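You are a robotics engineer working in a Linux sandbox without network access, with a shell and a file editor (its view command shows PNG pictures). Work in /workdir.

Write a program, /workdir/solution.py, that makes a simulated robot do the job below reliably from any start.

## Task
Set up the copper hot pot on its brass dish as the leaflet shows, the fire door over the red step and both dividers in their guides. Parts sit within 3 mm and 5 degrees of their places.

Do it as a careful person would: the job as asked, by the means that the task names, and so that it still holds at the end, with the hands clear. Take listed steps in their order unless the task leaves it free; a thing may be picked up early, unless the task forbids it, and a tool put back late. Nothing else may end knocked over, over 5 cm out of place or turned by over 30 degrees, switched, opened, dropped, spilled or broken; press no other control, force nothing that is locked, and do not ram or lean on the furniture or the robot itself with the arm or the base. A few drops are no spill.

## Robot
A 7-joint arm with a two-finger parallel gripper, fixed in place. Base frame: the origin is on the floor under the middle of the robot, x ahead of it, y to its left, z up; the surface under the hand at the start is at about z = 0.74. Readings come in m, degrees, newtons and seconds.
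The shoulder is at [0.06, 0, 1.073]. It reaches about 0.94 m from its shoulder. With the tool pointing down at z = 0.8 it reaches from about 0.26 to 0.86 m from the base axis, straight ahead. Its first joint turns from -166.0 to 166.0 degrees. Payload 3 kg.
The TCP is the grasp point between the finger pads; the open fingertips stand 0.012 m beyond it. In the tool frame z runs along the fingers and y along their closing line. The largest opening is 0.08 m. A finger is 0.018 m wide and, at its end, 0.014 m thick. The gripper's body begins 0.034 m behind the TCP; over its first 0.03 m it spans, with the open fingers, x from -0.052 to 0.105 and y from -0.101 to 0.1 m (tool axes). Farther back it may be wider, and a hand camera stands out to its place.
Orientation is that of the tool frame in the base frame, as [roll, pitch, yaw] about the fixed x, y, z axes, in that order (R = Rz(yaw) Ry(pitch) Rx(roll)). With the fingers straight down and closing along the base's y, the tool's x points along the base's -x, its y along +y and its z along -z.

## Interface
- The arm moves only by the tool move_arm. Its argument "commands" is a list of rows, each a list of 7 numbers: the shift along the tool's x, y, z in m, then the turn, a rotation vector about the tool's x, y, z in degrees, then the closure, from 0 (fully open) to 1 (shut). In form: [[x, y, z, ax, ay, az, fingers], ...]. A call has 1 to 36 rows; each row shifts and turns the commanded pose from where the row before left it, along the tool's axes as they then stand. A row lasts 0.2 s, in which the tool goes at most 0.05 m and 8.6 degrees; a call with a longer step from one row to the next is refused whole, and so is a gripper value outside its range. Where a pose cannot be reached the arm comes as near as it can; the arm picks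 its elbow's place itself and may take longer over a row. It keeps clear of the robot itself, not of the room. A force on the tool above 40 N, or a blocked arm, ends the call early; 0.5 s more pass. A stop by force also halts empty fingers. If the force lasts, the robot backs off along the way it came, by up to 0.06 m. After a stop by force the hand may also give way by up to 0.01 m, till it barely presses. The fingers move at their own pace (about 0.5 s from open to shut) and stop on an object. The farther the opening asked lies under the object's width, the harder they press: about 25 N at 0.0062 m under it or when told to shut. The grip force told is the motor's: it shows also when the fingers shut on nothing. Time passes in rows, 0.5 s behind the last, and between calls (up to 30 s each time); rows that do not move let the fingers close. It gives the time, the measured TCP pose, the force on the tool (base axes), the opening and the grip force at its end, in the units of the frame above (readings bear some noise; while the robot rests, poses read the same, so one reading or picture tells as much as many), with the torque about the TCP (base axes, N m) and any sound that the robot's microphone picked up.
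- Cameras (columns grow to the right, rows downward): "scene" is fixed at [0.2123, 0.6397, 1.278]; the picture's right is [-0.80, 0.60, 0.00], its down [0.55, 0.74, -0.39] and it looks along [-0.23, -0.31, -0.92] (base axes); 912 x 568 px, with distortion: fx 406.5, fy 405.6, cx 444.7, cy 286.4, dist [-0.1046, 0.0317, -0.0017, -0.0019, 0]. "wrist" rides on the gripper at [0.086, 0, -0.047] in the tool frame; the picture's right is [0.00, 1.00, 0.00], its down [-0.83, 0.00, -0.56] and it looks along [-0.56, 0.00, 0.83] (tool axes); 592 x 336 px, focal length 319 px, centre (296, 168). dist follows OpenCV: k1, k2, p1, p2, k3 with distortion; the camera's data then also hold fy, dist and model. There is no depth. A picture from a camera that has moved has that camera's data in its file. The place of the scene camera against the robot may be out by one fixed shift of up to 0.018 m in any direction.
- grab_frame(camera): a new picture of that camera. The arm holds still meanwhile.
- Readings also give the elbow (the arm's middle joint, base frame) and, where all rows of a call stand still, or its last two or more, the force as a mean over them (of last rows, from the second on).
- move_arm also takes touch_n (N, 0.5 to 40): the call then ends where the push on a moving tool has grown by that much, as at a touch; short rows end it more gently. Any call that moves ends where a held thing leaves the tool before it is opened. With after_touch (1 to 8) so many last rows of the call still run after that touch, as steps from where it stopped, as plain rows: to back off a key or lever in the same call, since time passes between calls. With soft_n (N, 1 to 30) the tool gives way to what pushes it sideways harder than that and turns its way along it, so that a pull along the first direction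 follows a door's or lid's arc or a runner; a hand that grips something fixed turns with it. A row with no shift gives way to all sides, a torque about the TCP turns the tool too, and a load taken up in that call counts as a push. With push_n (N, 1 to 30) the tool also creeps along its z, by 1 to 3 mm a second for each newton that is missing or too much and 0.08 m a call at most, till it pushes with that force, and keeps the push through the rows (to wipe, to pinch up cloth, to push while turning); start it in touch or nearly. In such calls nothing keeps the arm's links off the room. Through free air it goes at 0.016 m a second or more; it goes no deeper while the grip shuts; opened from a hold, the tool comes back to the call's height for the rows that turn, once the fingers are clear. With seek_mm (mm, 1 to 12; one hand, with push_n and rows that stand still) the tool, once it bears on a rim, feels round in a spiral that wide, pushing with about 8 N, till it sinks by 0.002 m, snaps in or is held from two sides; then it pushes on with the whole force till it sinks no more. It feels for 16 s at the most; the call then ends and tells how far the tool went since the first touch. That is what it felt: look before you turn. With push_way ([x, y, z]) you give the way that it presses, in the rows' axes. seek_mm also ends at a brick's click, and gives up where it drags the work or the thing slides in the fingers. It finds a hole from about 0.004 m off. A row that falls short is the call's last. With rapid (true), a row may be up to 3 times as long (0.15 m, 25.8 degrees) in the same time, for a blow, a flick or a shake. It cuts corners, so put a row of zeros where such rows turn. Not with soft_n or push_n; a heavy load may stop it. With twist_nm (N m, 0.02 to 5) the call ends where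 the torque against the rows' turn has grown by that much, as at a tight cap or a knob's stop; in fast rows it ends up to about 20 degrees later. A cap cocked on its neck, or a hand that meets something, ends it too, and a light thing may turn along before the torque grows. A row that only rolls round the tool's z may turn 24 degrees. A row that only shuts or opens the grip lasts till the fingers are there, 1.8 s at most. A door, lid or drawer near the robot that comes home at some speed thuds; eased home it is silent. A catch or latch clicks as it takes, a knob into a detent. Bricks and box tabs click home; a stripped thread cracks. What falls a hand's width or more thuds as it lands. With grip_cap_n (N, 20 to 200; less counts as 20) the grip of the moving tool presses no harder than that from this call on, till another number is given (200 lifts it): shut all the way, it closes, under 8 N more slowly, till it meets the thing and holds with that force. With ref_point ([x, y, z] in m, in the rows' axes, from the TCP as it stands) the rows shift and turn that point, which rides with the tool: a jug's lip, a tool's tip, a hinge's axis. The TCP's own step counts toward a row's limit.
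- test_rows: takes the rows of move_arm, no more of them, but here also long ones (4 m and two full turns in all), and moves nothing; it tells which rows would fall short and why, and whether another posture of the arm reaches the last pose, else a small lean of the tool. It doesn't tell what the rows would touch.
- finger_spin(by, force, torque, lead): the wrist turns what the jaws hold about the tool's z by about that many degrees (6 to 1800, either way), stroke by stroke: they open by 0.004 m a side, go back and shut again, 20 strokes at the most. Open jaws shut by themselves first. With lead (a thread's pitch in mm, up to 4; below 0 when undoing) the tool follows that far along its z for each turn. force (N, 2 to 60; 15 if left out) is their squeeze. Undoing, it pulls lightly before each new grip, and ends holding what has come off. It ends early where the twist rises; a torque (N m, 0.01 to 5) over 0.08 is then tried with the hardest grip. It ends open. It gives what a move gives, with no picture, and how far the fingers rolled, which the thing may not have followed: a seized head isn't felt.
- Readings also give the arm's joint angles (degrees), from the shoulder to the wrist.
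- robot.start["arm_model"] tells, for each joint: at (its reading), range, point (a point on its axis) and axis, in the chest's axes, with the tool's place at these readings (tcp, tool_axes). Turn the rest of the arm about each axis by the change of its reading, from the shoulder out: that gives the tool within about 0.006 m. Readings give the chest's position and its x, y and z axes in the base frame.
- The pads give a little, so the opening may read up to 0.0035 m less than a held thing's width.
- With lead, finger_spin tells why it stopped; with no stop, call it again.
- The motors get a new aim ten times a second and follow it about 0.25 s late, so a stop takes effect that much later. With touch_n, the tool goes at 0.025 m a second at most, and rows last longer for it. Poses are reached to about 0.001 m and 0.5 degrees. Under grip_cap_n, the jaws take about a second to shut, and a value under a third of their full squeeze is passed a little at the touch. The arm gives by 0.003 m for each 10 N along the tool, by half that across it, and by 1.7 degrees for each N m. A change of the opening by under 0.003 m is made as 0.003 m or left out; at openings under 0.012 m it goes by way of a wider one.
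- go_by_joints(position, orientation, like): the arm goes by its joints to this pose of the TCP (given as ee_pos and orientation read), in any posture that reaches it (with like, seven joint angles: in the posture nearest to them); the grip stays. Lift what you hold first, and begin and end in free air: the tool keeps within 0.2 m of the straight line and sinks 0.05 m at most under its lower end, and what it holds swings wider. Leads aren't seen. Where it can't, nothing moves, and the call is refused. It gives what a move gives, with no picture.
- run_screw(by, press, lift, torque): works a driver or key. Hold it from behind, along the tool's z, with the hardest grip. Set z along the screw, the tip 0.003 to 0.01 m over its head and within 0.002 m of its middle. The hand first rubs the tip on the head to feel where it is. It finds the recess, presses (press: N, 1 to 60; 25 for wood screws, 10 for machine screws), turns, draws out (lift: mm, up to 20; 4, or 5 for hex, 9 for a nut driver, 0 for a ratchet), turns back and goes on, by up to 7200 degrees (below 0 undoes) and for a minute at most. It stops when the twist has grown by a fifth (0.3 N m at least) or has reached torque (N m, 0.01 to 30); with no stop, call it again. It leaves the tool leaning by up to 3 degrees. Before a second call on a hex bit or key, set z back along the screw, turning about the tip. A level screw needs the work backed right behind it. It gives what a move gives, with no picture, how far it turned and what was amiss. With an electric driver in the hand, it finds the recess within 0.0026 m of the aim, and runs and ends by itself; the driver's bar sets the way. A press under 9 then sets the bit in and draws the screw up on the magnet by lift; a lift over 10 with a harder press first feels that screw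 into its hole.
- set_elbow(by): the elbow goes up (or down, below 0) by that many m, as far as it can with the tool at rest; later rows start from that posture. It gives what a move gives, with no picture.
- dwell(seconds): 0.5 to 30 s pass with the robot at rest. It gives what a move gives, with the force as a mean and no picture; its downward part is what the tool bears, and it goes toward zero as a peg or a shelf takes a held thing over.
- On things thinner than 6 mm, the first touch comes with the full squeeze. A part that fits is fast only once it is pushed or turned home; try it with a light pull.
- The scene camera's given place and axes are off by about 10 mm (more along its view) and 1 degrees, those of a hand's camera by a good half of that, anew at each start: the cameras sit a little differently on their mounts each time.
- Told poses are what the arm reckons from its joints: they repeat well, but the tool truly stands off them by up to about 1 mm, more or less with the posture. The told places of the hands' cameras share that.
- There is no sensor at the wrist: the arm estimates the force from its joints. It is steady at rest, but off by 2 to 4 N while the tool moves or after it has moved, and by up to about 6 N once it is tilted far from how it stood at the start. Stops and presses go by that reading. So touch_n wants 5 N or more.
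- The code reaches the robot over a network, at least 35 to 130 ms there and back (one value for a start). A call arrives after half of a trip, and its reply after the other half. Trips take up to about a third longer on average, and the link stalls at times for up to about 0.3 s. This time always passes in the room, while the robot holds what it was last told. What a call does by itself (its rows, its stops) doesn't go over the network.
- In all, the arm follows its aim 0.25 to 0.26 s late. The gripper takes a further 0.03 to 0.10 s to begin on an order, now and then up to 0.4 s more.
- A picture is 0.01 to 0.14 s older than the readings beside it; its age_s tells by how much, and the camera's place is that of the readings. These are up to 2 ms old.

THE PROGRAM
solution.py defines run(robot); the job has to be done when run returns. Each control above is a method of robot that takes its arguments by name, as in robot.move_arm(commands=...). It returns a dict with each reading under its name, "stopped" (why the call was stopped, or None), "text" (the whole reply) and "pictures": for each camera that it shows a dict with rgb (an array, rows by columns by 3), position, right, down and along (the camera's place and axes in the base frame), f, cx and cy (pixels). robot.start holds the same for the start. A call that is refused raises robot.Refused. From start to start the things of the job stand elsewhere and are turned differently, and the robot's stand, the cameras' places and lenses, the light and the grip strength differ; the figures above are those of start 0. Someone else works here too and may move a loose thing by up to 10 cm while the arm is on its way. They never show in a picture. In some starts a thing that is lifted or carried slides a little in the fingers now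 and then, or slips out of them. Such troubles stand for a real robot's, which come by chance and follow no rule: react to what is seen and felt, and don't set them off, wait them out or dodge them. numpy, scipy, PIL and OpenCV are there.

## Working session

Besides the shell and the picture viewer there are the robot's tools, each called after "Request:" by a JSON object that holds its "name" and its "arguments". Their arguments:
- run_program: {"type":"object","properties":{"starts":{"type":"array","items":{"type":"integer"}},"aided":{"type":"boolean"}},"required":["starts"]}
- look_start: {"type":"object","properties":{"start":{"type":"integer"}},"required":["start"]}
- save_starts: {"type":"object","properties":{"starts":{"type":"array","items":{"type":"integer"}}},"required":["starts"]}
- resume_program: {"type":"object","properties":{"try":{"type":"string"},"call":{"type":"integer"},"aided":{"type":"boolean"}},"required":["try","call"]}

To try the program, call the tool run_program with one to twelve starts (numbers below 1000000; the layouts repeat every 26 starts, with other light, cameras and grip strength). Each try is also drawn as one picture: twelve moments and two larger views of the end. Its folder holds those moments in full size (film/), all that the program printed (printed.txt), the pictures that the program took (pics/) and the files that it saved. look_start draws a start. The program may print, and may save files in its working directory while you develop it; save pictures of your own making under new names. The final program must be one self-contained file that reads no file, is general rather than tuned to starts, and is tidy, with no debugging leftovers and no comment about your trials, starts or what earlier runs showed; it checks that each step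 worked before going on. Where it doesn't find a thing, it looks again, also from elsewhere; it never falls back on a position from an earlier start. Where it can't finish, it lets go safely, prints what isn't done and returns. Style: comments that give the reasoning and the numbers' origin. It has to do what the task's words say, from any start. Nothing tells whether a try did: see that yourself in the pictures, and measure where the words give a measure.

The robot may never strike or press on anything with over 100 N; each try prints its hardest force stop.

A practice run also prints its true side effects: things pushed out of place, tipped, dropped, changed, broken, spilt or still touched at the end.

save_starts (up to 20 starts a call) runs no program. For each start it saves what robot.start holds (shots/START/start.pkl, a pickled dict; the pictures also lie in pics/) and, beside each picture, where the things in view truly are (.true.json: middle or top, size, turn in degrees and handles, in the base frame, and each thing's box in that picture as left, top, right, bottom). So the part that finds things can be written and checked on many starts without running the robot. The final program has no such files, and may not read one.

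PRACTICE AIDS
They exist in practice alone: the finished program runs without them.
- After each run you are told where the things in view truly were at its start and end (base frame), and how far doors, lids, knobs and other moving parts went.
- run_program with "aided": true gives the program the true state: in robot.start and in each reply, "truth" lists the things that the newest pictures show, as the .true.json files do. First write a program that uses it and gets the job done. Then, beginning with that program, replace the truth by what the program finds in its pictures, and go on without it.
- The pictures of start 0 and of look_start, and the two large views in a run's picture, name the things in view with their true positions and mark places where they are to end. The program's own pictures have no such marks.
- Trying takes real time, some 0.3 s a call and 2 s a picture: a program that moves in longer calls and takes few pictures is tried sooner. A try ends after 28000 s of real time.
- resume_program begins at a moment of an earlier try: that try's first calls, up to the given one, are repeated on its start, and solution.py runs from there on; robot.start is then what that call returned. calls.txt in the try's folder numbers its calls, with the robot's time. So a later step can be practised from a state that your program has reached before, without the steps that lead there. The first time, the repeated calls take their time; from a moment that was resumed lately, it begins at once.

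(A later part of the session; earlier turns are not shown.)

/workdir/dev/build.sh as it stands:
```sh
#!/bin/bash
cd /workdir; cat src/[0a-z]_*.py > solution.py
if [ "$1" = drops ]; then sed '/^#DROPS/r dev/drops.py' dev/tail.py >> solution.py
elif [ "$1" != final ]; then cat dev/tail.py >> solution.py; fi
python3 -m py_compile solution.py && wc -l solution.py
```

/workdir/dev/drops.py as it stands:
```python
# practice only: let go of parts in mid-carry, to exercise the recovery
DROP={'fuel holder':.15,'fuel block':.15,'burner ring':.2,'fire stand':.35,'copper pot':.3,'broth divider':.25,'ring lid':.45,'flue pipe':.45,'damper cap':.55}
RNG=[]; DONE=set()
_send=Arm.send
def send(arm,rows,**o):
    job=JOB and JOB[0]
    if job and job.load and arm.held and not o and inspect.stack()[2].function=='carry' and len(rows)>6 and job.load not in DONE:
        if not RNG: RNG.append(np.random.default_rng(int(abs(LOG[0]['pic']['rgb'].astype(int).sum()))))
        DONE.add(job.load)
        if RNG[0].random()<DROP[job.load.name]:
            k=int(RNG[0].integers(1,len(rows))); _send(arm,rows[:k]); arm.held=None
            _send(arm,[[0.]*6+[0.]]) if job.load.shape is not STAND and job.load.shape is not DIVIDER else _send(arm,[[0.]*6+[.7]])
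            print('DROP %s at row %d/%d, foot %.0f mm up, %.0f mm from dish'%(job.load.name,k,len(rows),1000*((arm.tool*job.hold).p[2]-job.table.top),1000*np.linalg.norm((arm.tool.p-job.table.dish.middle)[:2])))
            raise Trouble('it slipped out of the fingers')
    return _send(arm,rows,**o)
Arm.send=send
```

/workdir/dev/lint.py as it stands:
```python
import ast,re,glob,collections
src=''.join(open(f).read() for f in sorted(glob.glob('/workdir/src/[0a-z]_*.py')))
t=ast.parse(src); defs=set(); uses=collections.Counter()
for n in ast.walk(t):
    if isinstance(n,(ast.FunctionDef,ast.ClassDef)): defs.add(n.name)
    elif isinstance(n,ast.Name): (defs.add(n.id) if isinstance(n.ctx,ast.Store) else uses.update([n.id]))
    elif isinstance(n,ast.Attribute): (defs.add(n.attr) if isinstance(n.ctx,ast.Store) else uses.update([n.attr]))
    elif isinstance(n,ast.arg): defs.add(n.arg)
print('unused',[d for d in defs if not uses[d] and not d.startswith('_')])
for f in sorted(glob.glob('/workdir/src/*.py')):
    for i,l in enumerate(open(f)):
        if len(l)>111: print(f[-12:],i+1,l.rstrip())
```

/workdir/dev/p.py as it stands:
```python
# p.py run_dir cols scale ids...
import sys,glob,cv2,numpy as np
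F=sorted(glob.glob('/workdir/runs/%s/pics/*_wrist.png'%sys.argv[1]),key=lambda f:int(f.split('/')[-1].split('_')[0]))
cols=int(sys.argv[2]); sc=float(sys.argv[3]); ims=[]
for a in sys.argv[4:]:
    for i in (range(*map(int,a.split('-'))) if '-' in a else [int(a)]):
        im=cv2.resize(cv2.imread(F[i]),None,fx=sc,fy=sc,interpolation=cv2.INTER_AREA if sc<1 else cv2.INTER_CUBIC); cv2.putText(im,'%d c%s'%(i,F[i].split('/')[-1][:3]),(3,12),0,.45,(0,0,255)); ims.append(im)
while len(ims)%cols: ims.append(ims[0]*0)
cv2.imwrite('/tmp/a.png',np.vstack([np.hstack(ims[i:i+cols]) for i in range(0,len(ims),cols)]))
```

Request:
{"name": "resume_program", "arguments": {"try": "038_start1043", "call": 239, "aided": true}}

```text
start 1043: the program ran to its end; ended at 1095 s after 124 calls; force stops 0; side effects: none; picture: runs/039_start1043/film.png
truly, at the start (base frame, m): fuel holder middle [0.014, 0.48, 0.763], turned 17.0 degrees; fuel block middle [0.09, 0.467, 0.766], turned 12.0 degrees; burner ring middle [0.231, 0.47, 0.765], turned 25.0 degrees; fire stand middle [-0.099, 0.499, 0.781], turned 170.0 degrees; copper pot middle [0.03, 0.691, 0.803], turned 0.0 degrees; broth divider middle [0.492, 0.51, 0.774], turned 0.0 degrees; broth divider middle [0.572, 0.51, 0.774], turned 0.0 degrees; ring lid middle [0.496, 0.707, 0.77], turned -4.0 degrees; flue pipe middle [0.44, 0.51, 0.783], turned 146.0 degrees; damper cap middle [0.336, 0.538, 0.766], turned -76.0 degrees; bamboo board middle [0.262, 0.625, 0.752], turned 0.0 degrees; brass dish middle [0.262, 0.67, 0.76], turned 0.0 degrees
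truly, at the end (base frame, m): copper pot middle [0.263, 0.67, 0.862], turned 2.0 degrees; ring lid middle [0.263, 0.67, 0.887], turned 14.0 degrees; flue pipe middle [0.263, 0.67, 0.934], turned -174.0 degrees; damper cap middle [0.263, 0.671, 0.973], turned -101.0 degrees; bamboo board middle [0.262, 0.625, 0.752], turned 0.0 degrees; hot pot leaflet middle [0.09, 0.939, 0.873], turned -4.0 degrees
seek broth divider, call 4 pic 3
move broth divider from tilt 116 to board tilt 90: width 50 part lean 135 world lean 19/45 room 0.5 short 0 run 0, call 18
move broth divider from tilt 90 to board tilt 0: width 50 part lean 40 world lean 50/40 room 0.5 short 1 run 0, call 33
The hot pot is set up.
cpu 108 s, 34 pictures
```

```bash
cd /workdir && grep -n "lower\|off place\|uncover" runs/039_start1043/full.txt | tail -8 && dev/build.sh final && python3 dev/lint.py && tail -8 solution.py
```

```text
24:   off place [ 0.6  0.6 -0.4] tilt 0.6 rel dish [-1.2 54.9 69.8]
30:   feel lower: short 1.0 lean 16 bearing 19 [-0.1, 0.3, -2.1]
33:   off place [ 0.5 -0.4  0.3] tilt 0.1 rel dish [  0.6  -0.2 116.4]
39:   feel lower: short 0.7 lean 0 bearing 27 [-0.5, -1.6, 0.3]
42:   off place [ 0.8 -0.  -0.3] tilt 0.4 rel dish [  1.1   0.1 149.9]
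43:   uncover [  0.5  -0.1 116.4]
49:   feel lower: short 1.7 lean 1 bearing 18 [-0.2, -0.2, 4.7]
52:   off place [0.6 0.7 0.4] tilt 1.2 rel dish [  0.9   1.  206.7]
2083 solution.py
unused []

def run(robot):
    job = Job(robot)
    job.work()
    with contextlib.suppress(robot.Refused):
        job.arm.rise()
    left = [part.name for part in job.table.parts if not part.placed]
    print('Not done. Not in place: ' + ', '.join(left) if left else 'The hot pot is set up.')
```

Request:
{"name": "run_program", "arguments": {"starts": [1044,1045,1046,1047,1049,1050,1051,1052,1053,1054]}}

```text
start 1044: the program ran to its end; ended at 1099 s after 279 calls; force stops 0; side effects: none; picture: runs/040_start1044/film.png
truly, at the start (base frame, m): fuel holder middle [0.356, 0.499, 0.763], turned -131.0 degrees; fuel block middle [0.252, 0.475, 0.766], turned 120.0 degrees; burner ring middle [0.641, 0.274, 0.765], turned -164.0 degrees; fire stand middle [0.2, 0.591, 0.78], turned -46.0 degrees; copper pot middle [0.439, 0.609, 0.803], turned -45.0 degrees; broth divider middle [0.638, 0.154, 0.774], turned -45.0 degrees; broth divider middle [0.694, 0.098, 0.774], turned -45.0 degrees; ring lid middle [0.812, 0.212, 0.77], turned 136.0 degrees; flue pipe middle [0.578, 0.152, 0.783], turned -55.0 degrees; damper cap middle [0.483, 0.241, 0.766], turned 164.0 degrees; bamboo board middle [0.556, 0.398, 0.752], turned -45.0 degrees; brass dish middle [0.588, 0.43, 0.76], turned -45.0 degrees
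truly, at the end (base frame, m): fuel holder middle [0.588, 0.43, 0.768], turned -136.0 degrees; fire stand middle [0.589, 0.43, 0.788], turned -43.0 degrees; copper pot middle [0.589, 0.43, 0.862], turned -45.0 degrees; broth divider middle [0.638, 0.154, 0.774], turned -45.0 degrees; broth divider middle [0.702, 0.222, 0.777], turned -4.0 degrees; ring lid middle [0.812, 0.212, 0.77], turned 136.0 degrees; flue pipe middle [0.578, 0.152, 0.783], turned -55.0 degrees; damper cap middle [0.483, 0.241, 0.766], turned 164.0 degrees; yellow t-shirt middle [1.045, 0.18, 0.752], its own corners (two of the hem, then the upper outer ends) [[0.906, 0.142, 0.742], [0.913, 0.153, 0.752], [1.035, 0.156, 0.756], [1.05, 0.148, 0.745]], the middle of its top edge [1.026, 0.06, 0.749], 25% lying open
fire stand: it slipped out of the fingers
broth divider: it slipped out of the fingers
broth divider: its pictures do not agree
broth divider: its pictures do not agree
Not done. Not in place: broth divider, broth divider, ring lid, flue pipe, damper cap

start 1045: the program ran to its end; ended at 1609 s after 572 calls; force stops 0; side effects: none; picture: runs/040_start1045/film.png
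truly, at the start (base frame, m): fuel holder middle [0.062, 0.555, 0.763], turned 0.0 degrees; fuel block middle [0.115, 0.486, 0.754], turned 19.0 degrees; burner ring middle [0.222, 0.514, 0.765], turned 147.0 degrees; fire stand middle [-0.046, 0.567, 0.783], turned 0.0 degrees; copper pot middle [0.03, 0.741, 0.803], turned 0.0 degrees; broth divider middle [0.492, 0.56, 0.774], turned 0.0 degrees; broth divider middle [0.572, 0.56, 0.774], turned 0.0 degrees; ring lid middle [0.539, 0.723, 0.77], turned -70.0 degrees; flue pipe middle [0.388, 0.486, 0.772], turned 161.0 degrees; damper cap middle [0.324, 0.59, 0.766], turned -21.0 degrees
truly, at the end (base frame, m): fuel holder middle [0.262, 0.719, 0.768], turned -45.0 degrees; burner ring middle [0.262, 0.718, 0.784], turned 147.0 degrees; fire stand middle [0.263, 0.72, 0.788], turned -1.0 degrees; copper pot middle [0.263, 0.719, 0.862], turned -1.0 degrees; broth divider middle [0.259, 0.664, 0.842], turned 89.0 degrees; broth divider middle [0.492, 0.564, 0.774], turned 180.0 degrees; ring lid middle [0.539, 0.723, 0.77], turned -70.0 degrees; flue pipe middle [0.386, 0.481, 0.771], turned 155.0 degrees; damper cap middle [0.324, 0.59, 0.766], turned -21.0 degrees; bamboo board middle [0.262, 0.675, 0.752], turned 0.0 degrees; brass dish middle [0.262, 0.72, 0.76], turned 0.0 degrees
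broth divider: it does not go in
broth divider: there is no way to take hold of it
broth divider: it slipped out of the fingers
broth divider: it does not go in
broth divider: it has been moved
copper pot: things round it have changed
broth divider: it has been moved
copper pot: things round it have changed
broth divider: it has been moved
copper pot: things round it have changed
broth divider: it does not go in
broth divider: it does not go in
broth divider: it slipped out of the fingers
broth divider: it slipped out of the fingers
broth divider: it slipped out of the fingers
broth divider: it slipped out of the fingers
broth divider: it is no longer where it was
broth divider: it does not go in
Not done. Not in place: broth divider, broth divider, ring lid, flue pipe, damper cap

start 1046: the program ran to its end; ended at 524 s after 216 calls; force stops 0; side effects: none; picture: runs/040_start1046/film.png
truly, at the start (base frame, m): fuel holder middle [0.012, 0.555, 0.763], turned 0.0 degrees; fuel block middle [0.154, 0.491, 0.76], turned 136.0 degrees; burner ring middle [0.194, 0.583, 0.765], turned -112.0 degrees; fire stand middle [-0.112, 0.543, 0.783], turned 60.0 degrees; copper pot middle [-0.02, 0.741, 0.803], turned 0.0 degrees; broth divider middle [0.442, 0.56, 0.774], turned 0.0 degrees; broth divider middle [0.522, 0.56, 0.774], turned 0.0 degrees; ring lid middle [0.507, 0.741, 0.77], turned -166.0 degrees; flue pipe middle [0.287, 0.585, 0.783], turned 129.0 degrees; damper cap middle [0.389, 0.489, 0.757], turned 169.0 degrees
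truly, at the end (base frame, m): copper pot middle [0.212, 0.72, 0.862], turned 0.0 degrees; ring lid middle [0.212, 0.72, 0.887], turned -121.0 degrees; flue pipe middle [0.212, 0.72, 0.934], turned 114.0 degrees; damper cap middle [0.212, 0.72, 0.973], turned -161.0 degrees; bamboo board middle [0.212, 0.675, 0.752], turned 0.0 degrees; hot pot leaflet middle [-0.012, 1.01, 0.873], turned 10.0 degrees
The hot pot is set up.

start 1047: the program ran to its end; ended at 582 s after 236 calls; force stops 0; side effects: none; picture: runs/040_start1047/film.png
truly, at the start (base frame, m): fuel holder middle [0.058, 0.547, 0.763], turned -86.0 degrees; fuel block middle [0.344, 0.441, 0.76], turned 173.0 degrees; burner ring middle [0.222, 0.47, 0.765], turned 77.0 degrees; fire stand middle [-0.046, 0.517, 0.783], turned 0.0 degrees; copper pot middle [0.03, 0.691, 0.803], turned 0.0 degrees; broth divider middle [0.492, 0.51, 0.774], turned 0.0 degrees; broth divider middle [0.572, 0.51, 0.774], turned 0.0 degrees; ring lid middle [0.546, 0.666, 0.77], turned -83.0 degrees; flue pipe middle [0.447, 0.508, 0.783], turned -125.0 degrees; damper cap middle [0.305, 0.533, 0.766], turned -28.0 degrees
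truly, at the end (base frame, m): copper pot middle [0.261, 0.671, 0.862], turned 0.0 degrees; ring lid middle [0.261, 0.671, 0.887], turned -37.0 degrees; flue pipe middle [0.261, 0.67, 0.934], turned -111.0 degrees; damper cap middle [0.261, 0.669, 0.973], turned -42.0 degrees; bamboo board middle [0.262, 0.625, 0.752], turned 0.0 degrees
brass dish: it has been moved
The hot pot is set up.

start 1049: the program ran to its end; ended at 590 s after 249 calls; force stops 0; side effects: none; picture: runs/040_start1049/film.png
truly, at the start (base frame, m): fuel holder middle [0.062, 0.555, 0.763], turned 0.0 degrees; fuel block middle [0.145, 0.515, 0.766], turned 5.0 degrees; burner ring middle [0.216, 0.576, 0.765], turned 65.0 degrees; fire stand middle [-0.073, 0.559, 0.783], turned 88.0 degrees; copper pot middle [0.03, 0.741, 0.803], turned 0.0 degrees; broth divider middle [0.492, 0.56, 0.774], turned 0.0 degrees; broth divider middle [0.572, 0.56, 0.774], turned 0.0 degrees; ring lid middle [0.46, 0.733, 0.77], turned 93.0 degrees; flue pipe middle [0.338, 0.561, 0.783], turned -28.0 degrees; damper cap middle [0.302, 0.489, 0.757], turned 11.0 degrees
truly, at the end (base frame, m): copper pot middle [0.264, 0.72, 0.862], turned -2.0 degrees; ring lid middle [0.264, 0.719, 0.887], turned 136.0 degrees; flue pipe middle [0.263, 0.72, 0.934], turned -15.0 degrees; damper cap middle [0.263, 0.72, 0.973], turned 12.0 degrees; brass dish middle [0.262, 0.72, 0.76], turned 0.0 degrees; bamboo board middle [0.262, 0.675, 0.752], turned 0.0 degrees
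The hot pot is set up.

start 1050: the program ran to its end; ended at 551 s after 229 calls; force stops 0; side effects: none; picture: runs/040_start1050/film.png
truly, at the start (base frame, m): fuel holder middle [0.295, 0.49, 0.763], turned -45.0 degrees; fuel block middle [0.41, 0.262, 0.758], turned -46.0 degrees; burner ring middle [0.369, 0.351, 0.765], turned -45.0 degrees; fire stand middle [0.179, 0.592, 0.781], turned -167.0 degrees; copper pot middle [0.404, 0.644, 0.803], turned -45.0 degrees; broth divider middle [0.602, 0.189, 0.774], turned -45.0 degrees; broth divider middle [0.659, 0.133, 0.774], turned -45.0 degrees; ring lid middle [0.759, 0.271, 0.77], turned -15.0 degrees; flue pipe middle [0.527, 0.233, 0.783], turned 80.0 degrees; damper cap middle [0.503, 0.326, 0.766], turned -114.0 degrees
truly, at the end (base frame, m): copper pot middle [0.554, 0.465, 0.862], turned -43.0 degrees; ring lid middle [0.554, 0.465, 0.887], turned 2.0 degrees; flue pipe middle [0.553, 0.465, 0.934], turned 96.0 degrees; damper cap middle [0.554, 0.465, 0.973], turned -128.0 degrees; brass dish middle [0.553, 0.465, 0.76], turned -45.0 degrees; bamboo board middle [0.521, 0.433, 0.752], turned -45.0 degrees; hot pot leaflet middle [0.654, 0.812, 0.873], turned -58.0 degrees
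The hot pot is set up.

start 1051: the program ran to its end; ended at 596 s after 244 calls; force stops 0; side effects: none; picture: runs/040_start1051/film.png
truly, at the start (base frame, m): fuel holder middle [0.279, 0.525, 0.763], turned -158.0 degrees; fuel block middle [0.188, 0.502, 0.76], turned -139.0 degrees; burner ring middle [0.525, 0.375, 0.765], turned 38.0 degrees; fire stand middle [0.156, 0.646, 0.783], turned -45.0 degrees; copper pot middle [0.333, 0.715, 0.803], turned -45.0 degrees; broth divider middle [0.532, 0.26, 0.774], turned -45.0 degrees; broth divider middle [0.588, 0.204, 0.774], turned -45.0 degrees; ring lid middle [0.702, 0.323, 0.77], turned 127.0 degrees; flue pipe middle [0.39, 0.387, 0.783], turned -8.0 degrees; damper cap middle [0.31, 0.443, 0.766], turned -136.0 degrees; bamboo board middle [0.45, 0.504, 0.752], turned -45.0 degrees; brass dish middle [0.482, 0.536, 0.76], turned -45.0 degrees
truly, at the end (base frame, m): copper pot middle [0.484, 0.537, 0.862], turned -44.0 degrees; ring lid middle [0.483, 0.537, 0.887], turned 157.0 degrees; flue pipe middle [0.484, 0.537, 0.934], turned -8.0 degrees; damper cap middle [0.483, 0.536, 0.973], turned -135.0 degrees; bamboo board middle [0.45, 0.504, 0.752], turned -45.0 degrees; hot pot leaflet middle [0.565, 0.864, 0.873], turned -32.0 degrees
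burner ring: it slipped out of the fingers
The hot pot is set up.

start 1052: the program ran to its end; ended at 568 s after 237 calls; force stops 0; side effects: none; picture: runs/040_start1052/film.png
truly, at the start (base frame, m): fuel holder middle [0.153, 0.631, 0.763], turned -45.0 degrees; fuel block middle [0.351, 0.456, 0.766], turned -47.0 degrees; burner ring middle [0.267, 0.518, 0.765], turned -45.0 degrees; fire stand middle [0.046, 0.742, 0.783], turned -142.0 degrees; copper pot middle [0.262, 0.786, 0.803], turned -45.0 degrees; broth divider middle [0.461, 0.331, 0.774], turned -45.0 degrees; broth divider middle [0.518, 0.274, 0.774], turned -45.0 degrees; ring lid middle [0.622, 0.418, 0.77], turned -132.0 degrees; flue pipe middle [0.383, 0.349, 0.783], turned 16.0 degrees; damper cap middle [0.285, 0.408, 0.759], turned 173.0 degrees; bamboo board middle [0.38, 0.575, 0.752], turned -45.0 degrees; brass dish middle [0.412, 0.607, 0.76], turned -45.0 degrees
truly, at the end (base frame, m): copper pot middle [0.413, 0.607, 0.862], turned -45.0 degrees; ring lid middle [0.412, 0.607, 0.887], turned -109.0 degrees; flue pipe middle [0.412, 0.607, 0.934], turned 31.0 degrees; damper cap middle [0.413, 0.607, 0.973], turned -150.0 degrees; bamboo board middle [0.38, 0.575, 0.752], turned -45.0 degrees
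The hot pot is set up.

start 1053: the program ran to its end; ended at 801 s after 342 calls; force stops 0; side effects: none; picture: runs/040_start1053/film.png
truly, at the start (base frame, m): fuel holder middle [0.018, 0.59, 0.763], turned 8.0 degrees; fuel block middle [0.095, 0.52, 0.766], turned -74.0 degrees; burner ring middle [0.201, 0.52, 0.765], turned -124.0 degrees; fire stand middle [-0.096, 0.567, 0.783], turned 0.0 degrees; copper pot middle [-0.02, 0.741, 0.803], turned 0.0 degrees; broth divider middle [0.442, 0.56, 0.774], turned 0.0 degrees; broth divider middle [0.522, 0.56, 0.774], turned 0.0 degrees; ring lid middle [0.468, 0.784, 0.77], turned -123.0 degrees; flue pipe middle [0.403, 0.546, 0.783], turned -84.0 degrees; damper cap middle [0.286, 0.518, 0.766], turned -32.0 degrees; bamboo board middle [0.212, 0.675, 0.752], turned 0.0 degrees; brass dish middle [0.212, 0.72, 0.76], turned 0.0 degrees
truly, at the end (base frame, m): copper pot middle [0.213, 0.721, 0.862], turned -3.0 degrees; ring lid middle [0.213, 0.721, 0.887], turned -64.0 degrees; flue pipe middle [0.213, 0.721, 0.934], turned -68.0 degrees; damper cap middle [0.212, 0.72, 0.973], turned -16.0 degrees; brass dish middle [0.212, 0.72, 0.76], turned 0.0 degrees; bamboo board middle [0.212, 0.675, 0.752], turned 0.0 degrees; hot pot leaflet middle [-0.007, 1.015, 0.873], turned 11.0 degrees
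copper pot: it does not go in
The hot pot is set up.

start 1054: the program ran to its end; ended at 637 s after 256 calls; force stops 0; side effects: none; picture: runs/040_start1054/film.png
truly, at the start (base frame, m): fuel holder middle [0.321, 0.498, 0.763], turned -44.0 degrees; fuel block middle [0.255, 0.434, 0.76], turned 17.0 degrees; burner ring middle [0.423, 0.354, 0.765], turned -126.0 degrees; fire stand middle [0.206, 0.575, 0.783], turned -21.0 degrees; copper pot middle [0.404, 0.644, 0.803], turned -45.0 degrees; broth divider middle [0.602, 0.189, 0.774], turned -45.0 degrees; broth divider middle [0.659, 0.133, 0.774], turned -45.0 degrees; ring lid middle [0.697, 0.32, 0.77], turned 54.0 degrees; flue pipe middle [0.56, 0.242, 0.783], turned 177.0 degrees; damper cap middle [0.592, 0.099, 0.757], turned -12.0 degrees
truly, at the end (base frame, m): burner ring middle [0.553, 0.465, 0.784], turned -126.0 degrees; fire stand middle [0.553, 0.466, 0.788], turned -43.0 degrees; copper pot middle [0.552, 0.468, 0.862], turned -43.0 degrees; ring lid middle [0.552, 0.467, 0.887], turned 26.0 degrees; flue pipe middle [0.552, 0.467, 0.934], turned -167.0 degrees; damper cap middle [0.553, 0.467, 0.973], turned 4.0 degrees; brass dish middle [0.553, 0.465, 0.76], turned -45.0 degrees; bamboo board middle [0.521, 0.433, 0.752], turned -45.0 degrees
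The hot pot is set up.
```

```bash
cd /workdir && python3 dev/p.py 040_start1044 7 0.36 40-68 && cp /tmp/a.png /tmp/b.png && python3 dev/p.py 040_start1045 7 0.36 30-86
```

```text
(no output)
```

View /tmp/b.png

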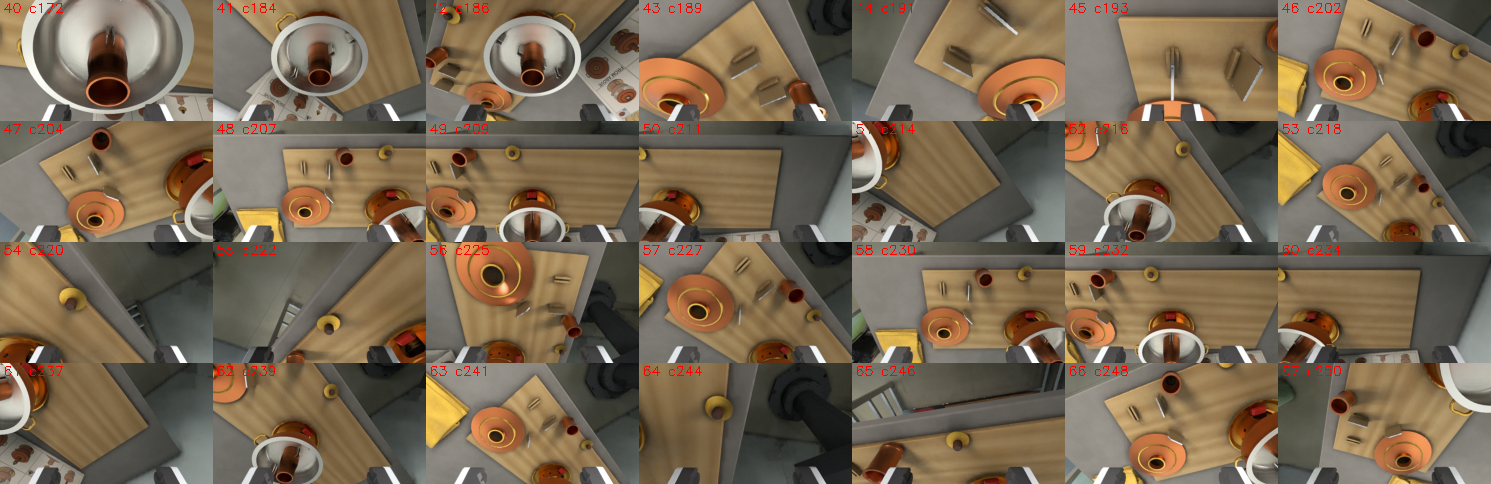

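View /tmp/a.png

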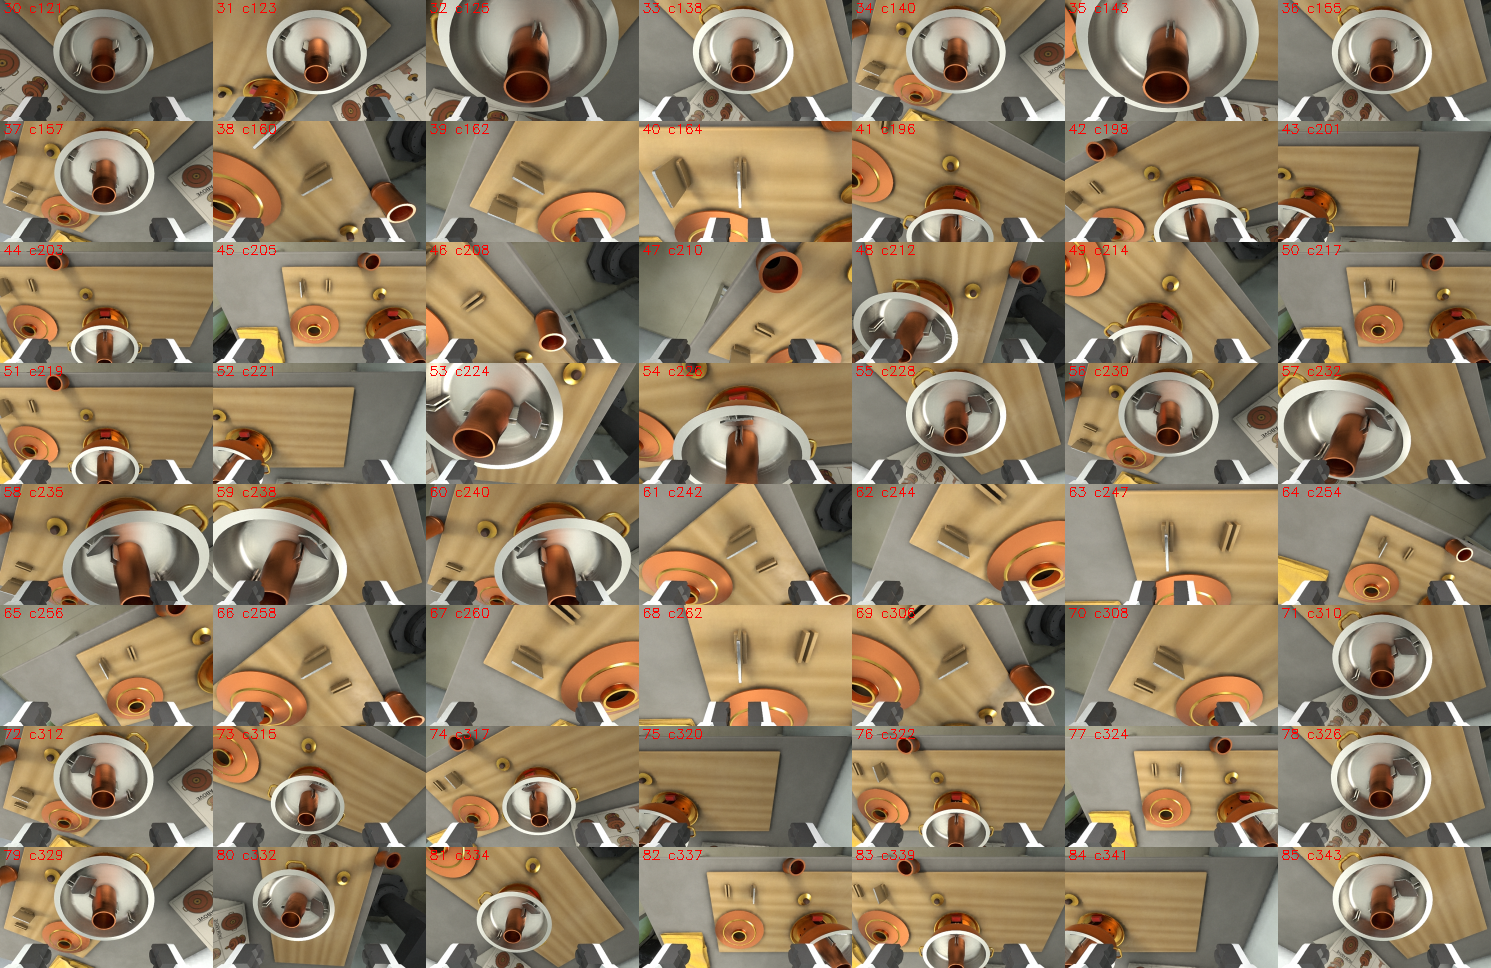

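```bash
cd /workdir; ls; wc -l src/*; ls runs 2>/dev/null | tail -5; cat src/h_job.py
```

```text
__pycache__
dev
pics
runs
shots
solution.py
src
start0
     9 src/0_doc.py
    95 src/a_geometry.py
   262 src/b_shapes.py
   339 src/c_vision.py
   227 src/d_arm.py
   187 src/e_leaflet.py
   363 src/f_table.py
   224 src/g_finder.py
   377 src/h_job.py
  2083 total
040_start1050
040_start1051
040_start1052
040_start1053
040_start1054
# ---------------------------------------------------------------- the job

class Job:
    """Looks, plans and moves by turns, till each part is seen to sit in its place."""

    def __init__(self, robot):
        self.robot, self.arm, self.optics, self.table = robot, Arm(robot), Optics(), Table()
        self.finder, self.planner = Finder(self.table), Planner(self.table)
        self.load = None      # the part in the hand
        self.grip = None      # how it is held

    @property
    def hold(self):
        """The load's pose in the tool frame."""
        return self.grip.tool.inverse()

    def outline(self, tool):
        """Points on the outside of the hand and its load, with the tool at this pose."""
        points = arm_points(tool, self.arm.held or WIDE)
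        return np.concatenate([points, (tool * self.hold)(self.load.shape.hull)]) if self.load else points

    def travel(self, goal):
        """Take the empty hand to a pose, over the things in between."""
        if self.arm.tangled:
            self.arm.untangle()
        self.arm.move(*self.table.route(self.arm.tool, goal, self.outline)[0], stride=0.045)

    def carry(self, goal):
        """Lift the load clear and take it to a pose, by the route on which a fall would do least harm."""
        arm = self.arm
        lifted = drawn_in(arm.tool.shifted(-arm.run * arm.tool.axis if arm.run else 0.03 * UP))
        bows = (0.04, 0.08, 0.13) if self.load.shape.rolls else (0.04, 0.08)
        bends = [(0, 1), *((side * bow, skew) for bow in bows for side in (-1, 1) for skew in (0.5, 1, 2))]
        way, _ = min((self.table.route(lifted, goal, self.outline, self.load, *bend) for bend in bends),
                     key=lambda route: route[1])
        arm.move(lifted, stride=0.008)
        arm.run = 0
        arm.move(*way, stride=0.03)

    # ------------------------------------------------------------ looking

    def picture(self):
        return View(self.robot.grab_frame(camera='wrist')['pictures']['wrist'], self.arm.width, self.optics)

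    def look(self, target, side, distance, pitch=56):
        """A picture of a point from a side, which counts from the board's far side.

        Where the hand has no room there, it goes round and back as little as it needs.
        """
        bearing = wrap(self.table.board.yaw + 90 - azimuth(target)) + side
        changes = itertools.product(np.arange(0, 0.2, 0.02), np.arange(-105, 106, 15))
        for back, aside in sorted(changes, key=lambda c: c[0] / 0.02 + abs(c[1]) / 10):
            tool = viewpoint(target, np.clip(bearing + aside, BEARINGS[0] + 15, BEARINGS[1] - 15),
                             distance + back, pitch)
            if reachable(tool) and self.table.hand_room(tool, WIDE) > 0.025:
                self.arm.opening = WIDE
                self.travel(tool)
                return self.picture()
        raise Trouble('there is no room to look at it')

    def find_dish(self):
        """Sweep round from high up till the dish shows, and guess the board from it."""
        arm, table = self.arm, self.table
        start = azimuth(np.array(self.robot.start['ee_pos']))
        # The hand starts over the table. From there it goes to the robot's front first, and
        # never far behind the robot, where the room is unknown.
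        for heading in [start, *np.clip(start + np.array([-35, 35, -70, 70]) * np.sign(start), -110, 110)]:
            arm.move(Pose([*arm.tool.p[:2], 1.08], arm.tool.R),
                     Pose([*(SHOULDER + 0.46 * level(heading))[:2], 1.08], pointing_down(heading)))
            view = self.picture()
            self.optics.wood = view.wood_tint()[1]
            # The table is at about 0.74 m, the board 12 mm thick.
            places = cloud(0.42, 0.006) + [*(SHOULDER + 0.62 * level(heading))[:2], 0.752]
            for i in peaks(places, view.scan(DISH, np.eye(3), places + DISH.middle), 0.05, 3):
                match = search(DISH, [view], [Pose(places[i])], cloud(0.009, 0.003, 0.018), 0.003, LEVEL)
                if match.believable and match.edges > 0.45 and match.seen > 0.7:
                    table.dish.pose = upright(match.pose.p, best_yaw(DISH, match.pose, [view]).yaw)
                    table.board = table.dish.pose * DISH_ON_BOARD.inverse()
                    return
        raise Trouble('it is nowhere to be seen')

    def calibrate(self):
        """Find the camera's slip on its mount from how the dish looks from all sides."""
        dish = self.table.dish
        views = [self.look(dish.middle, side, distance, pitch) for side, distance, pitch
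                 in ((-75, 0.25, 56), (0, 0.28, 42), (10, 0.2, 56), (90, 0.24, 72), (170, 0.25, 56))]
        self.optics.wood = max(view.wood_tint() for view in views)[1]
        firsts = [search(DISH, [view], [dish.pose], cloud(0.03, 0.003, 0.018), 0.003, LEVEL).pose
                  for view in views]
        firsts = [best_yaw(DISH, pose, [view]) for pose, view in zip(firsts, views)]
        pose = refine(DISH, upright(firsts[0].p, firsts[0].yaw), views, (0.03, 0.03, 0.03, 1e-3, 1e-3, 20),
                      reaches=(2, 4, 3, 2, 1.5, 1.5, 1.5), firsts=firsts)
        if min(Match(DISH, pose, [view]).edges for view in views) < 0.45:
            self.optics.slip = Pose()
            raise Trouble('its pictures do not agree')
        dish.pose, dish.placed = pose, True
        self.table.board = pose * DISH_ON_BOARD.inverse()

    def overview(self, side):
        """Three pictures that together show the whole board and the table round it."""
        board = self.table.board
        end = np.copysign(0.26, board.local(self.arm.tool.p)[0])   # the nearer end comes first
        return [self.look(board([x, -0.065, 0.03]), side, 0.38, 62) for x in (end, 0, -end)]

    def survey(self, views):
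        """Find the parts, the big ones first."""
        for part in sorted(self.table.parts, key=lambda p: -p.shape.radius):
            part.pose = part.pose or self.finder.spot(part, views)[0]

    def get_bearings(self):
        """Find the dish, the camera's slip, the board's outline and all the parts."""
        table = self.table
        self.find_dish()
        self.calibrate()
        views = self.overview(0)
        starts = [table.board * upright((0, 0, 0), a) for a in (0, -2, 2, -5, 5)]
        table.board = search(BOARD, views, starts, cloud(0.11, 0.004), 0.004, FLAT).pose
        table.racks = [table.board * rack for rack in RACKS]
        self.finder.notice(views)
        self.survey(views)
        return True

    def seek(self, part):
        """Search for a missing part: round its last place first, then on the whole table."""
        finder, pose, worth = self.finder, None, 0
        # Each new search looks from other sides.
        aside = (0, 70, -45, 130)[part.searches % 4]
        part.searches += 1
        if part.last is not None:
            views = [self.look(part.last, aside + side, 0.33, 62) for side in (25, -25)]
            finder.notice(views)
            pose, worth = finder.spot(part, views, part.last)
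        for side in (0, 50, -50):
            if worth > SURE or (pose and side):
                break
            views = self.overview(side)
            finder.notice(views)
            pose, worth = max((pose, worth), finder.spot(part, views), key=lambda find: find[1])
        part.pose = pose

    def locate(self, part):
        """Measure a part closely from two sides, and give the pictures."""
        for sides in ((55, -55), (100, -10), (140, 30)):
            if not part.pose:
                self.seek(part)
            if not part.pose:
                raise Trouble('it is nowhere to be seen')
            views = [self.look(part.middle, side, 0.15 + part.shape.radius) for side in sides]
            match = self.finder.measure(part, views)
            # Each picture must show it there, or it was moved between them.
            if match.believable and min(Match(part.shape, match.pose, [v]).edges for v in views) > 0.3:
                part.pose, part.last, part.searches = match.pose, None, 0
                if part.shape is DIVIDER:
                    self.finder.settle(part)
                return views
            part.misses.append(part.middle)
            part.lose()
        raise Trouble('its pictures do not agree')

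    def check_others(self, part, views):
        """Stop the step if these pictures show that another part has been moved."""
        known = [p for p in self.table.parts if p.pose]
        self.finder.notice(views, but=part)
        if not all(p.pose for p in known):
            raise Trouble('things round it have changed')

    # ------------------------------------------------------------ handling

    def approach(self, part, grip, run, views):
        """Bring the fingers to 45 mm from the grip, or to the start of their run, and take a last look."""
        shape, tool = part.shape, part.pose * grip.tool
        self.arm.opening = grip.opening
        for _ in range(2):
            self.travel(drawn_in(tool.shifted(-max(run, 0.045) * tool.axis)))
            if not self.arm.tangled:
                break
        view = self.picture()
        self.check_others(part, [view])
        self.finder.aim(views + [view], part)
        again = Match(shape, refine(shape, part.pose, [view], (0.003, 0.003, 0.001, 1, 1, 1)), [view])
        faint = again.edges < (0.5 if again.colour < 0.35 else 0.3)
        # With under 30 edge points in sight it is hidden, and the picture tells nothing.
        if again.count >= 30 and (faint or np.linalg.norm(again.pose.p - part.pose.p) > 0.003):
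            part.lose()
            raise Trouble('it is no longer where it was')
        part.pose = refine(shape, part.pose, views + [view], reaches=(2, 1.5, 1.5))
        if shape is DIVIDER:
            self.finder.settle(part)

    def take(self, part, grip):
        """Close the fingers on the part with this grip."""
        arm, tool = self.arm, part.pose * grip.tool
        if not arm.run:
            arm.move(tool.shifted(-0.03 * tool.axis), stride=0.01)
        if arm.feel(tool, 0.003, 8) > 0.003:
            raise Trouble('the fingers met something on their way down')
        if part.shape is DIVIDER and abs(part.pose.R[2, 0]) > 0.9999:
            # It lies flat and is only 3 mm thick: the fingertips go on till they feel what it lies on.
            if not arm.reading['stopped']:
                arm.feel(tool.shifted(-0.004 * UP), MM / 2, 6)
            part.pose = part.pose.shifted(UP * (arm.tool.p[2] - tool.p[2] + MM / 2))
        arm.set_fingers(0)
        if not grip.least < arm.width < grip.width + 0.004:
            arm.set_fingers(grip.opening)
            raise Trouble('the fingers did not close on it')
        # Closing centres the part between the pads; along them it stays as it stood.
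        hold = grip.tool.inverse()
        hold = hold.shifted((arm.tool.local(part.pose.p) - hold.p) * [1, 0, 1])
        arm.held, self.load, self.grip, part.pose = arm.width, part, Grip(hold.inverse(), grip.width), None

    def lower(self, move):
        """Lower the load by touch to the move's goal.

        Where it meets a rim on its way, it is tried again 1.5 mm to each side. If it is past
        the rim and gets no deeper from any side, it has slid down in the fingers and is home.
        """
        arm, tool = self.arm, move.goal * self.grip.tool
        asides = [np.zeros(3)] + [1.5 * MM * level(move.goal.yaw + a) for a in (0, 180, 90, 270)]
        over, stops = move.entry + 0.004, []
        # On the open board it goes on till it touches. A seat is not pressed, lest the stack shift.
        deepest = move.short if move.entry or move.short else -0.003
        for aside in asides:
            if arm.feel(tool.shifted(aside + max(over, 0.006) * UP), 0.004, 12) < 0.002:
                arm.feel(tool.shifted(aside + deepest * UP), MM, 6)
            stops.append(arm.tool.p[2] - tool.p[2])
            slid = len(stops) == len(asides) and stops[-1] < min(move.entry - 0.003, min(stops) + 0.002)
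            if stops[-1] < move.short + 0.003 or slid or not move.entry:
                return
            over = max(move.entry, stops[-1]) + 0.004
            arm.move(tool.shifted(aside + over * UP), stride=0.008)
        raise Trouble('it does not go in')

    def deliver(self, move):
        """Carry the load to the move's goal, let go and back away."""
        goal = move.goal
        self.carry(hovering(goal, move.entry) * self.grip.tool)
        self.lower(move)
        self.arm.set_fingers(self.grip.opening)
        # What is let go on the edge of its foot falls back on it.
        self.load.pose = upright([*goal.p[:2], self.table.top], goal.yaw) if 5 < goal.tilt < 50 else goal
        self.load.seatings += bool(move.entry)
        self.load = None
        self.arm.back_off()

    # ------------------------------------------------------------ the steps

    def check_stack(self):
        """After a knock: follow the dish, should it have slid, and doubt the parts in sight on it."""
        dish, stack = self.table.dish, self.table.stack
        hidden = [other for part in self.table.parts if part.placed or part.knocked for other in part.hides]
        if dish not in hidden:
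            match = self.finder.measure(dish, [self.look(dish.middle, side, 0.235) for side in (55, -55)])
            # Less than 1.5 mm and 2 degrees is within what two pictures can tell.
            if match.believable and (np.linalg.norm((match.pose.p - dish.pose.p)[:2]) > 1.5 * MM
                                     or abs(wrap(match.pose.yaw - dish.pose.yaw)) > 2):
                slide = upright([*match.pose.p[:2], dish.pose.p[2]], match.pose.yaw) * dish.pose.inverse()
                for part in [dish] + stack:
                    part.pose = slide * part.pose
        for part in stack:
            part.placed, part.knocked = part in hidden, part not in hidden

    def make(self, move, views):
        """Carry out a move, if there is one, and tell whether there was."""
        if move:
            move.part.pose = move.start
            move.part.reaches.append(move.start * move.grip.tool)
            self.approach(move.part, move.grip, move.run, views)
            self.arm.run = move.run
            self.take(move.part, move.grip)
            self.deliver(move)
        return bool(move)

    def make_room(self, part):
        """Take away the loose part that keeps the hand from this one."""
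        for other in self.planner.hindrances(part):
            views = self.locate(other)
            if self.make(self.planner.move_away(other, part), views):
                return
        raise Trouble('there is no way to take hold of it')

    def uncover_lid(self, flue, views):
        """Take the flue off again if it has pushed the lid from its place, and tell whether it had."""
        table = self.table
        lid = next(part for part in table.parts if part.shape is LID)
        if not lid.placed:
            return False
        lid.pose = self.finder.follow(lid, views)
        # That is the task's 3 mm, less 0.3 mm for the measuring.
        if lid.seated() or np.linalg.norm((lid.pose.p - table.dish.pose.p)[:2]) < 2.7 * MM:
            return False
        lid.base.pose = self.finder.follow(lid.base, views)
        lid.placed = not self.make(self.planner.own_move(flue, direct=False), views)
        return not lid.placed

    def fit_in(self, part):
        """See whether the part sits in its place. If it does not, bring it there or nearer to that."""
        table, planner = self.table, self.planner
        for other in table.parts:
            if not other.pose and other is not part and other.searches < 2:
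                self.seek(other)
        views = self.locate(part)
        self.check_others(part, views)
        twin = next((p for p in table.twins(part) if not p.placed), None)
        if part.seated():
            part.knocked = False
            part.placed = not (part.shape is FLUE and self.uncover_lid(part, views))
        elif part.knocked:
            # A broad part that lies on the stack hides it, and so is first put aside.
            hides = part.shape.radius > 0.027 and table.over_dish(part.middle, 0)
            if not (hides and self.make(planner.own_move(part, direct=False), views)):
                part.knocked = False
                self.check_stack()
        elif twin and twin.pose.tilt < 20 < part.pose.tilt:
            # A divider that stands goes first, which frees its rack for the fallen one.
            part.pose, twin.pose = twin.pose, part.pose
        elif not self.make(planner.own_move(part), views):
            self.make_room(part)

    def recover(self):
        """After trouble: get the hand empty and up out of the way."""
        arm, table = self.arm, self.table
        if self.load and table.over_dish(arm.tool.p, self.load.shape.radius + 0.02):
            self.load.knocked = True
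        mishaps = Trouble, self.robot.Refused
        if arm.held:
            move = self.planner.standing(self.load, self.grip, table.free_spots(self.load, arm.tool.p))
            with contextlib.suppress(*mishaps):
                if move:
                    self.deliver(move)
        if arm.held:
            # With no better place for it, lower it where it is till it rests on something.
            with contextlib.suppress(*mishaps):
                arm.feel(Pose([*arm.tool.p[:2], table.top], arm.tool.R), 0.003, 8)
                arm.set_fingers(self.grip.opening)
        if self.load:
            self.load.last = np.array([*(arm.tool * self.hold)(self.load.shape.middle)[:2], table.top])
            self.load = None
        with contextlib.suppress(*mishaps):
            arm.back_off()

    def attempt(self, name, step, *arguments):
        """Take a step and tell whether it is done; where it goes wrong, say why and recover."""
        try:
            return step(*arguments)
        except (Trouble, self.robot.Refused) as trouble:
            print(f'{name}: {trouble}')
            if isinstance(trouble, Bumped) and self.table.stack:
                self.next_part().knocked = True
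            self.recover()
            return False

    def next_part(self):
        """The first part that is not in place; but after a knock the stack is gone through from the top."""
        knocked = [p for p in self.table.parts if p.knocked]
        return next(iter(knocked[::-1] + [p for p in self.table.parts if not p.placed]), None)

    def work(self):
        """Work through the leaflet till all is in place, or a part has had all its tries."""
        if not any(self.attempt(DISH.name, self.get_bearings) for _ in range(3)):
            return
        tries = collections.Counter()
        for part in iter(self.next_part, None):
            # A part takes two tries as a rule, one to move it and one to check it, and up to five more
            # for each fall. Four searches have looked for it from all sides.
            tries[part] += 1
            if tries[part] > 20 or part.searches > 4:
                return
            self.attempt(part.name, self.fit_in, part)


def run(robot):
    job = Job(robot)
    job.work()
    with contextlib.suppress(robot.Refused):
        job.arm.rise()
    left = [part.name for part in job.table.parts if not part.placed]
    print('Not done. Not in place: ' + ', '.join(left) if left else 'The hot pot is set up.')
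```

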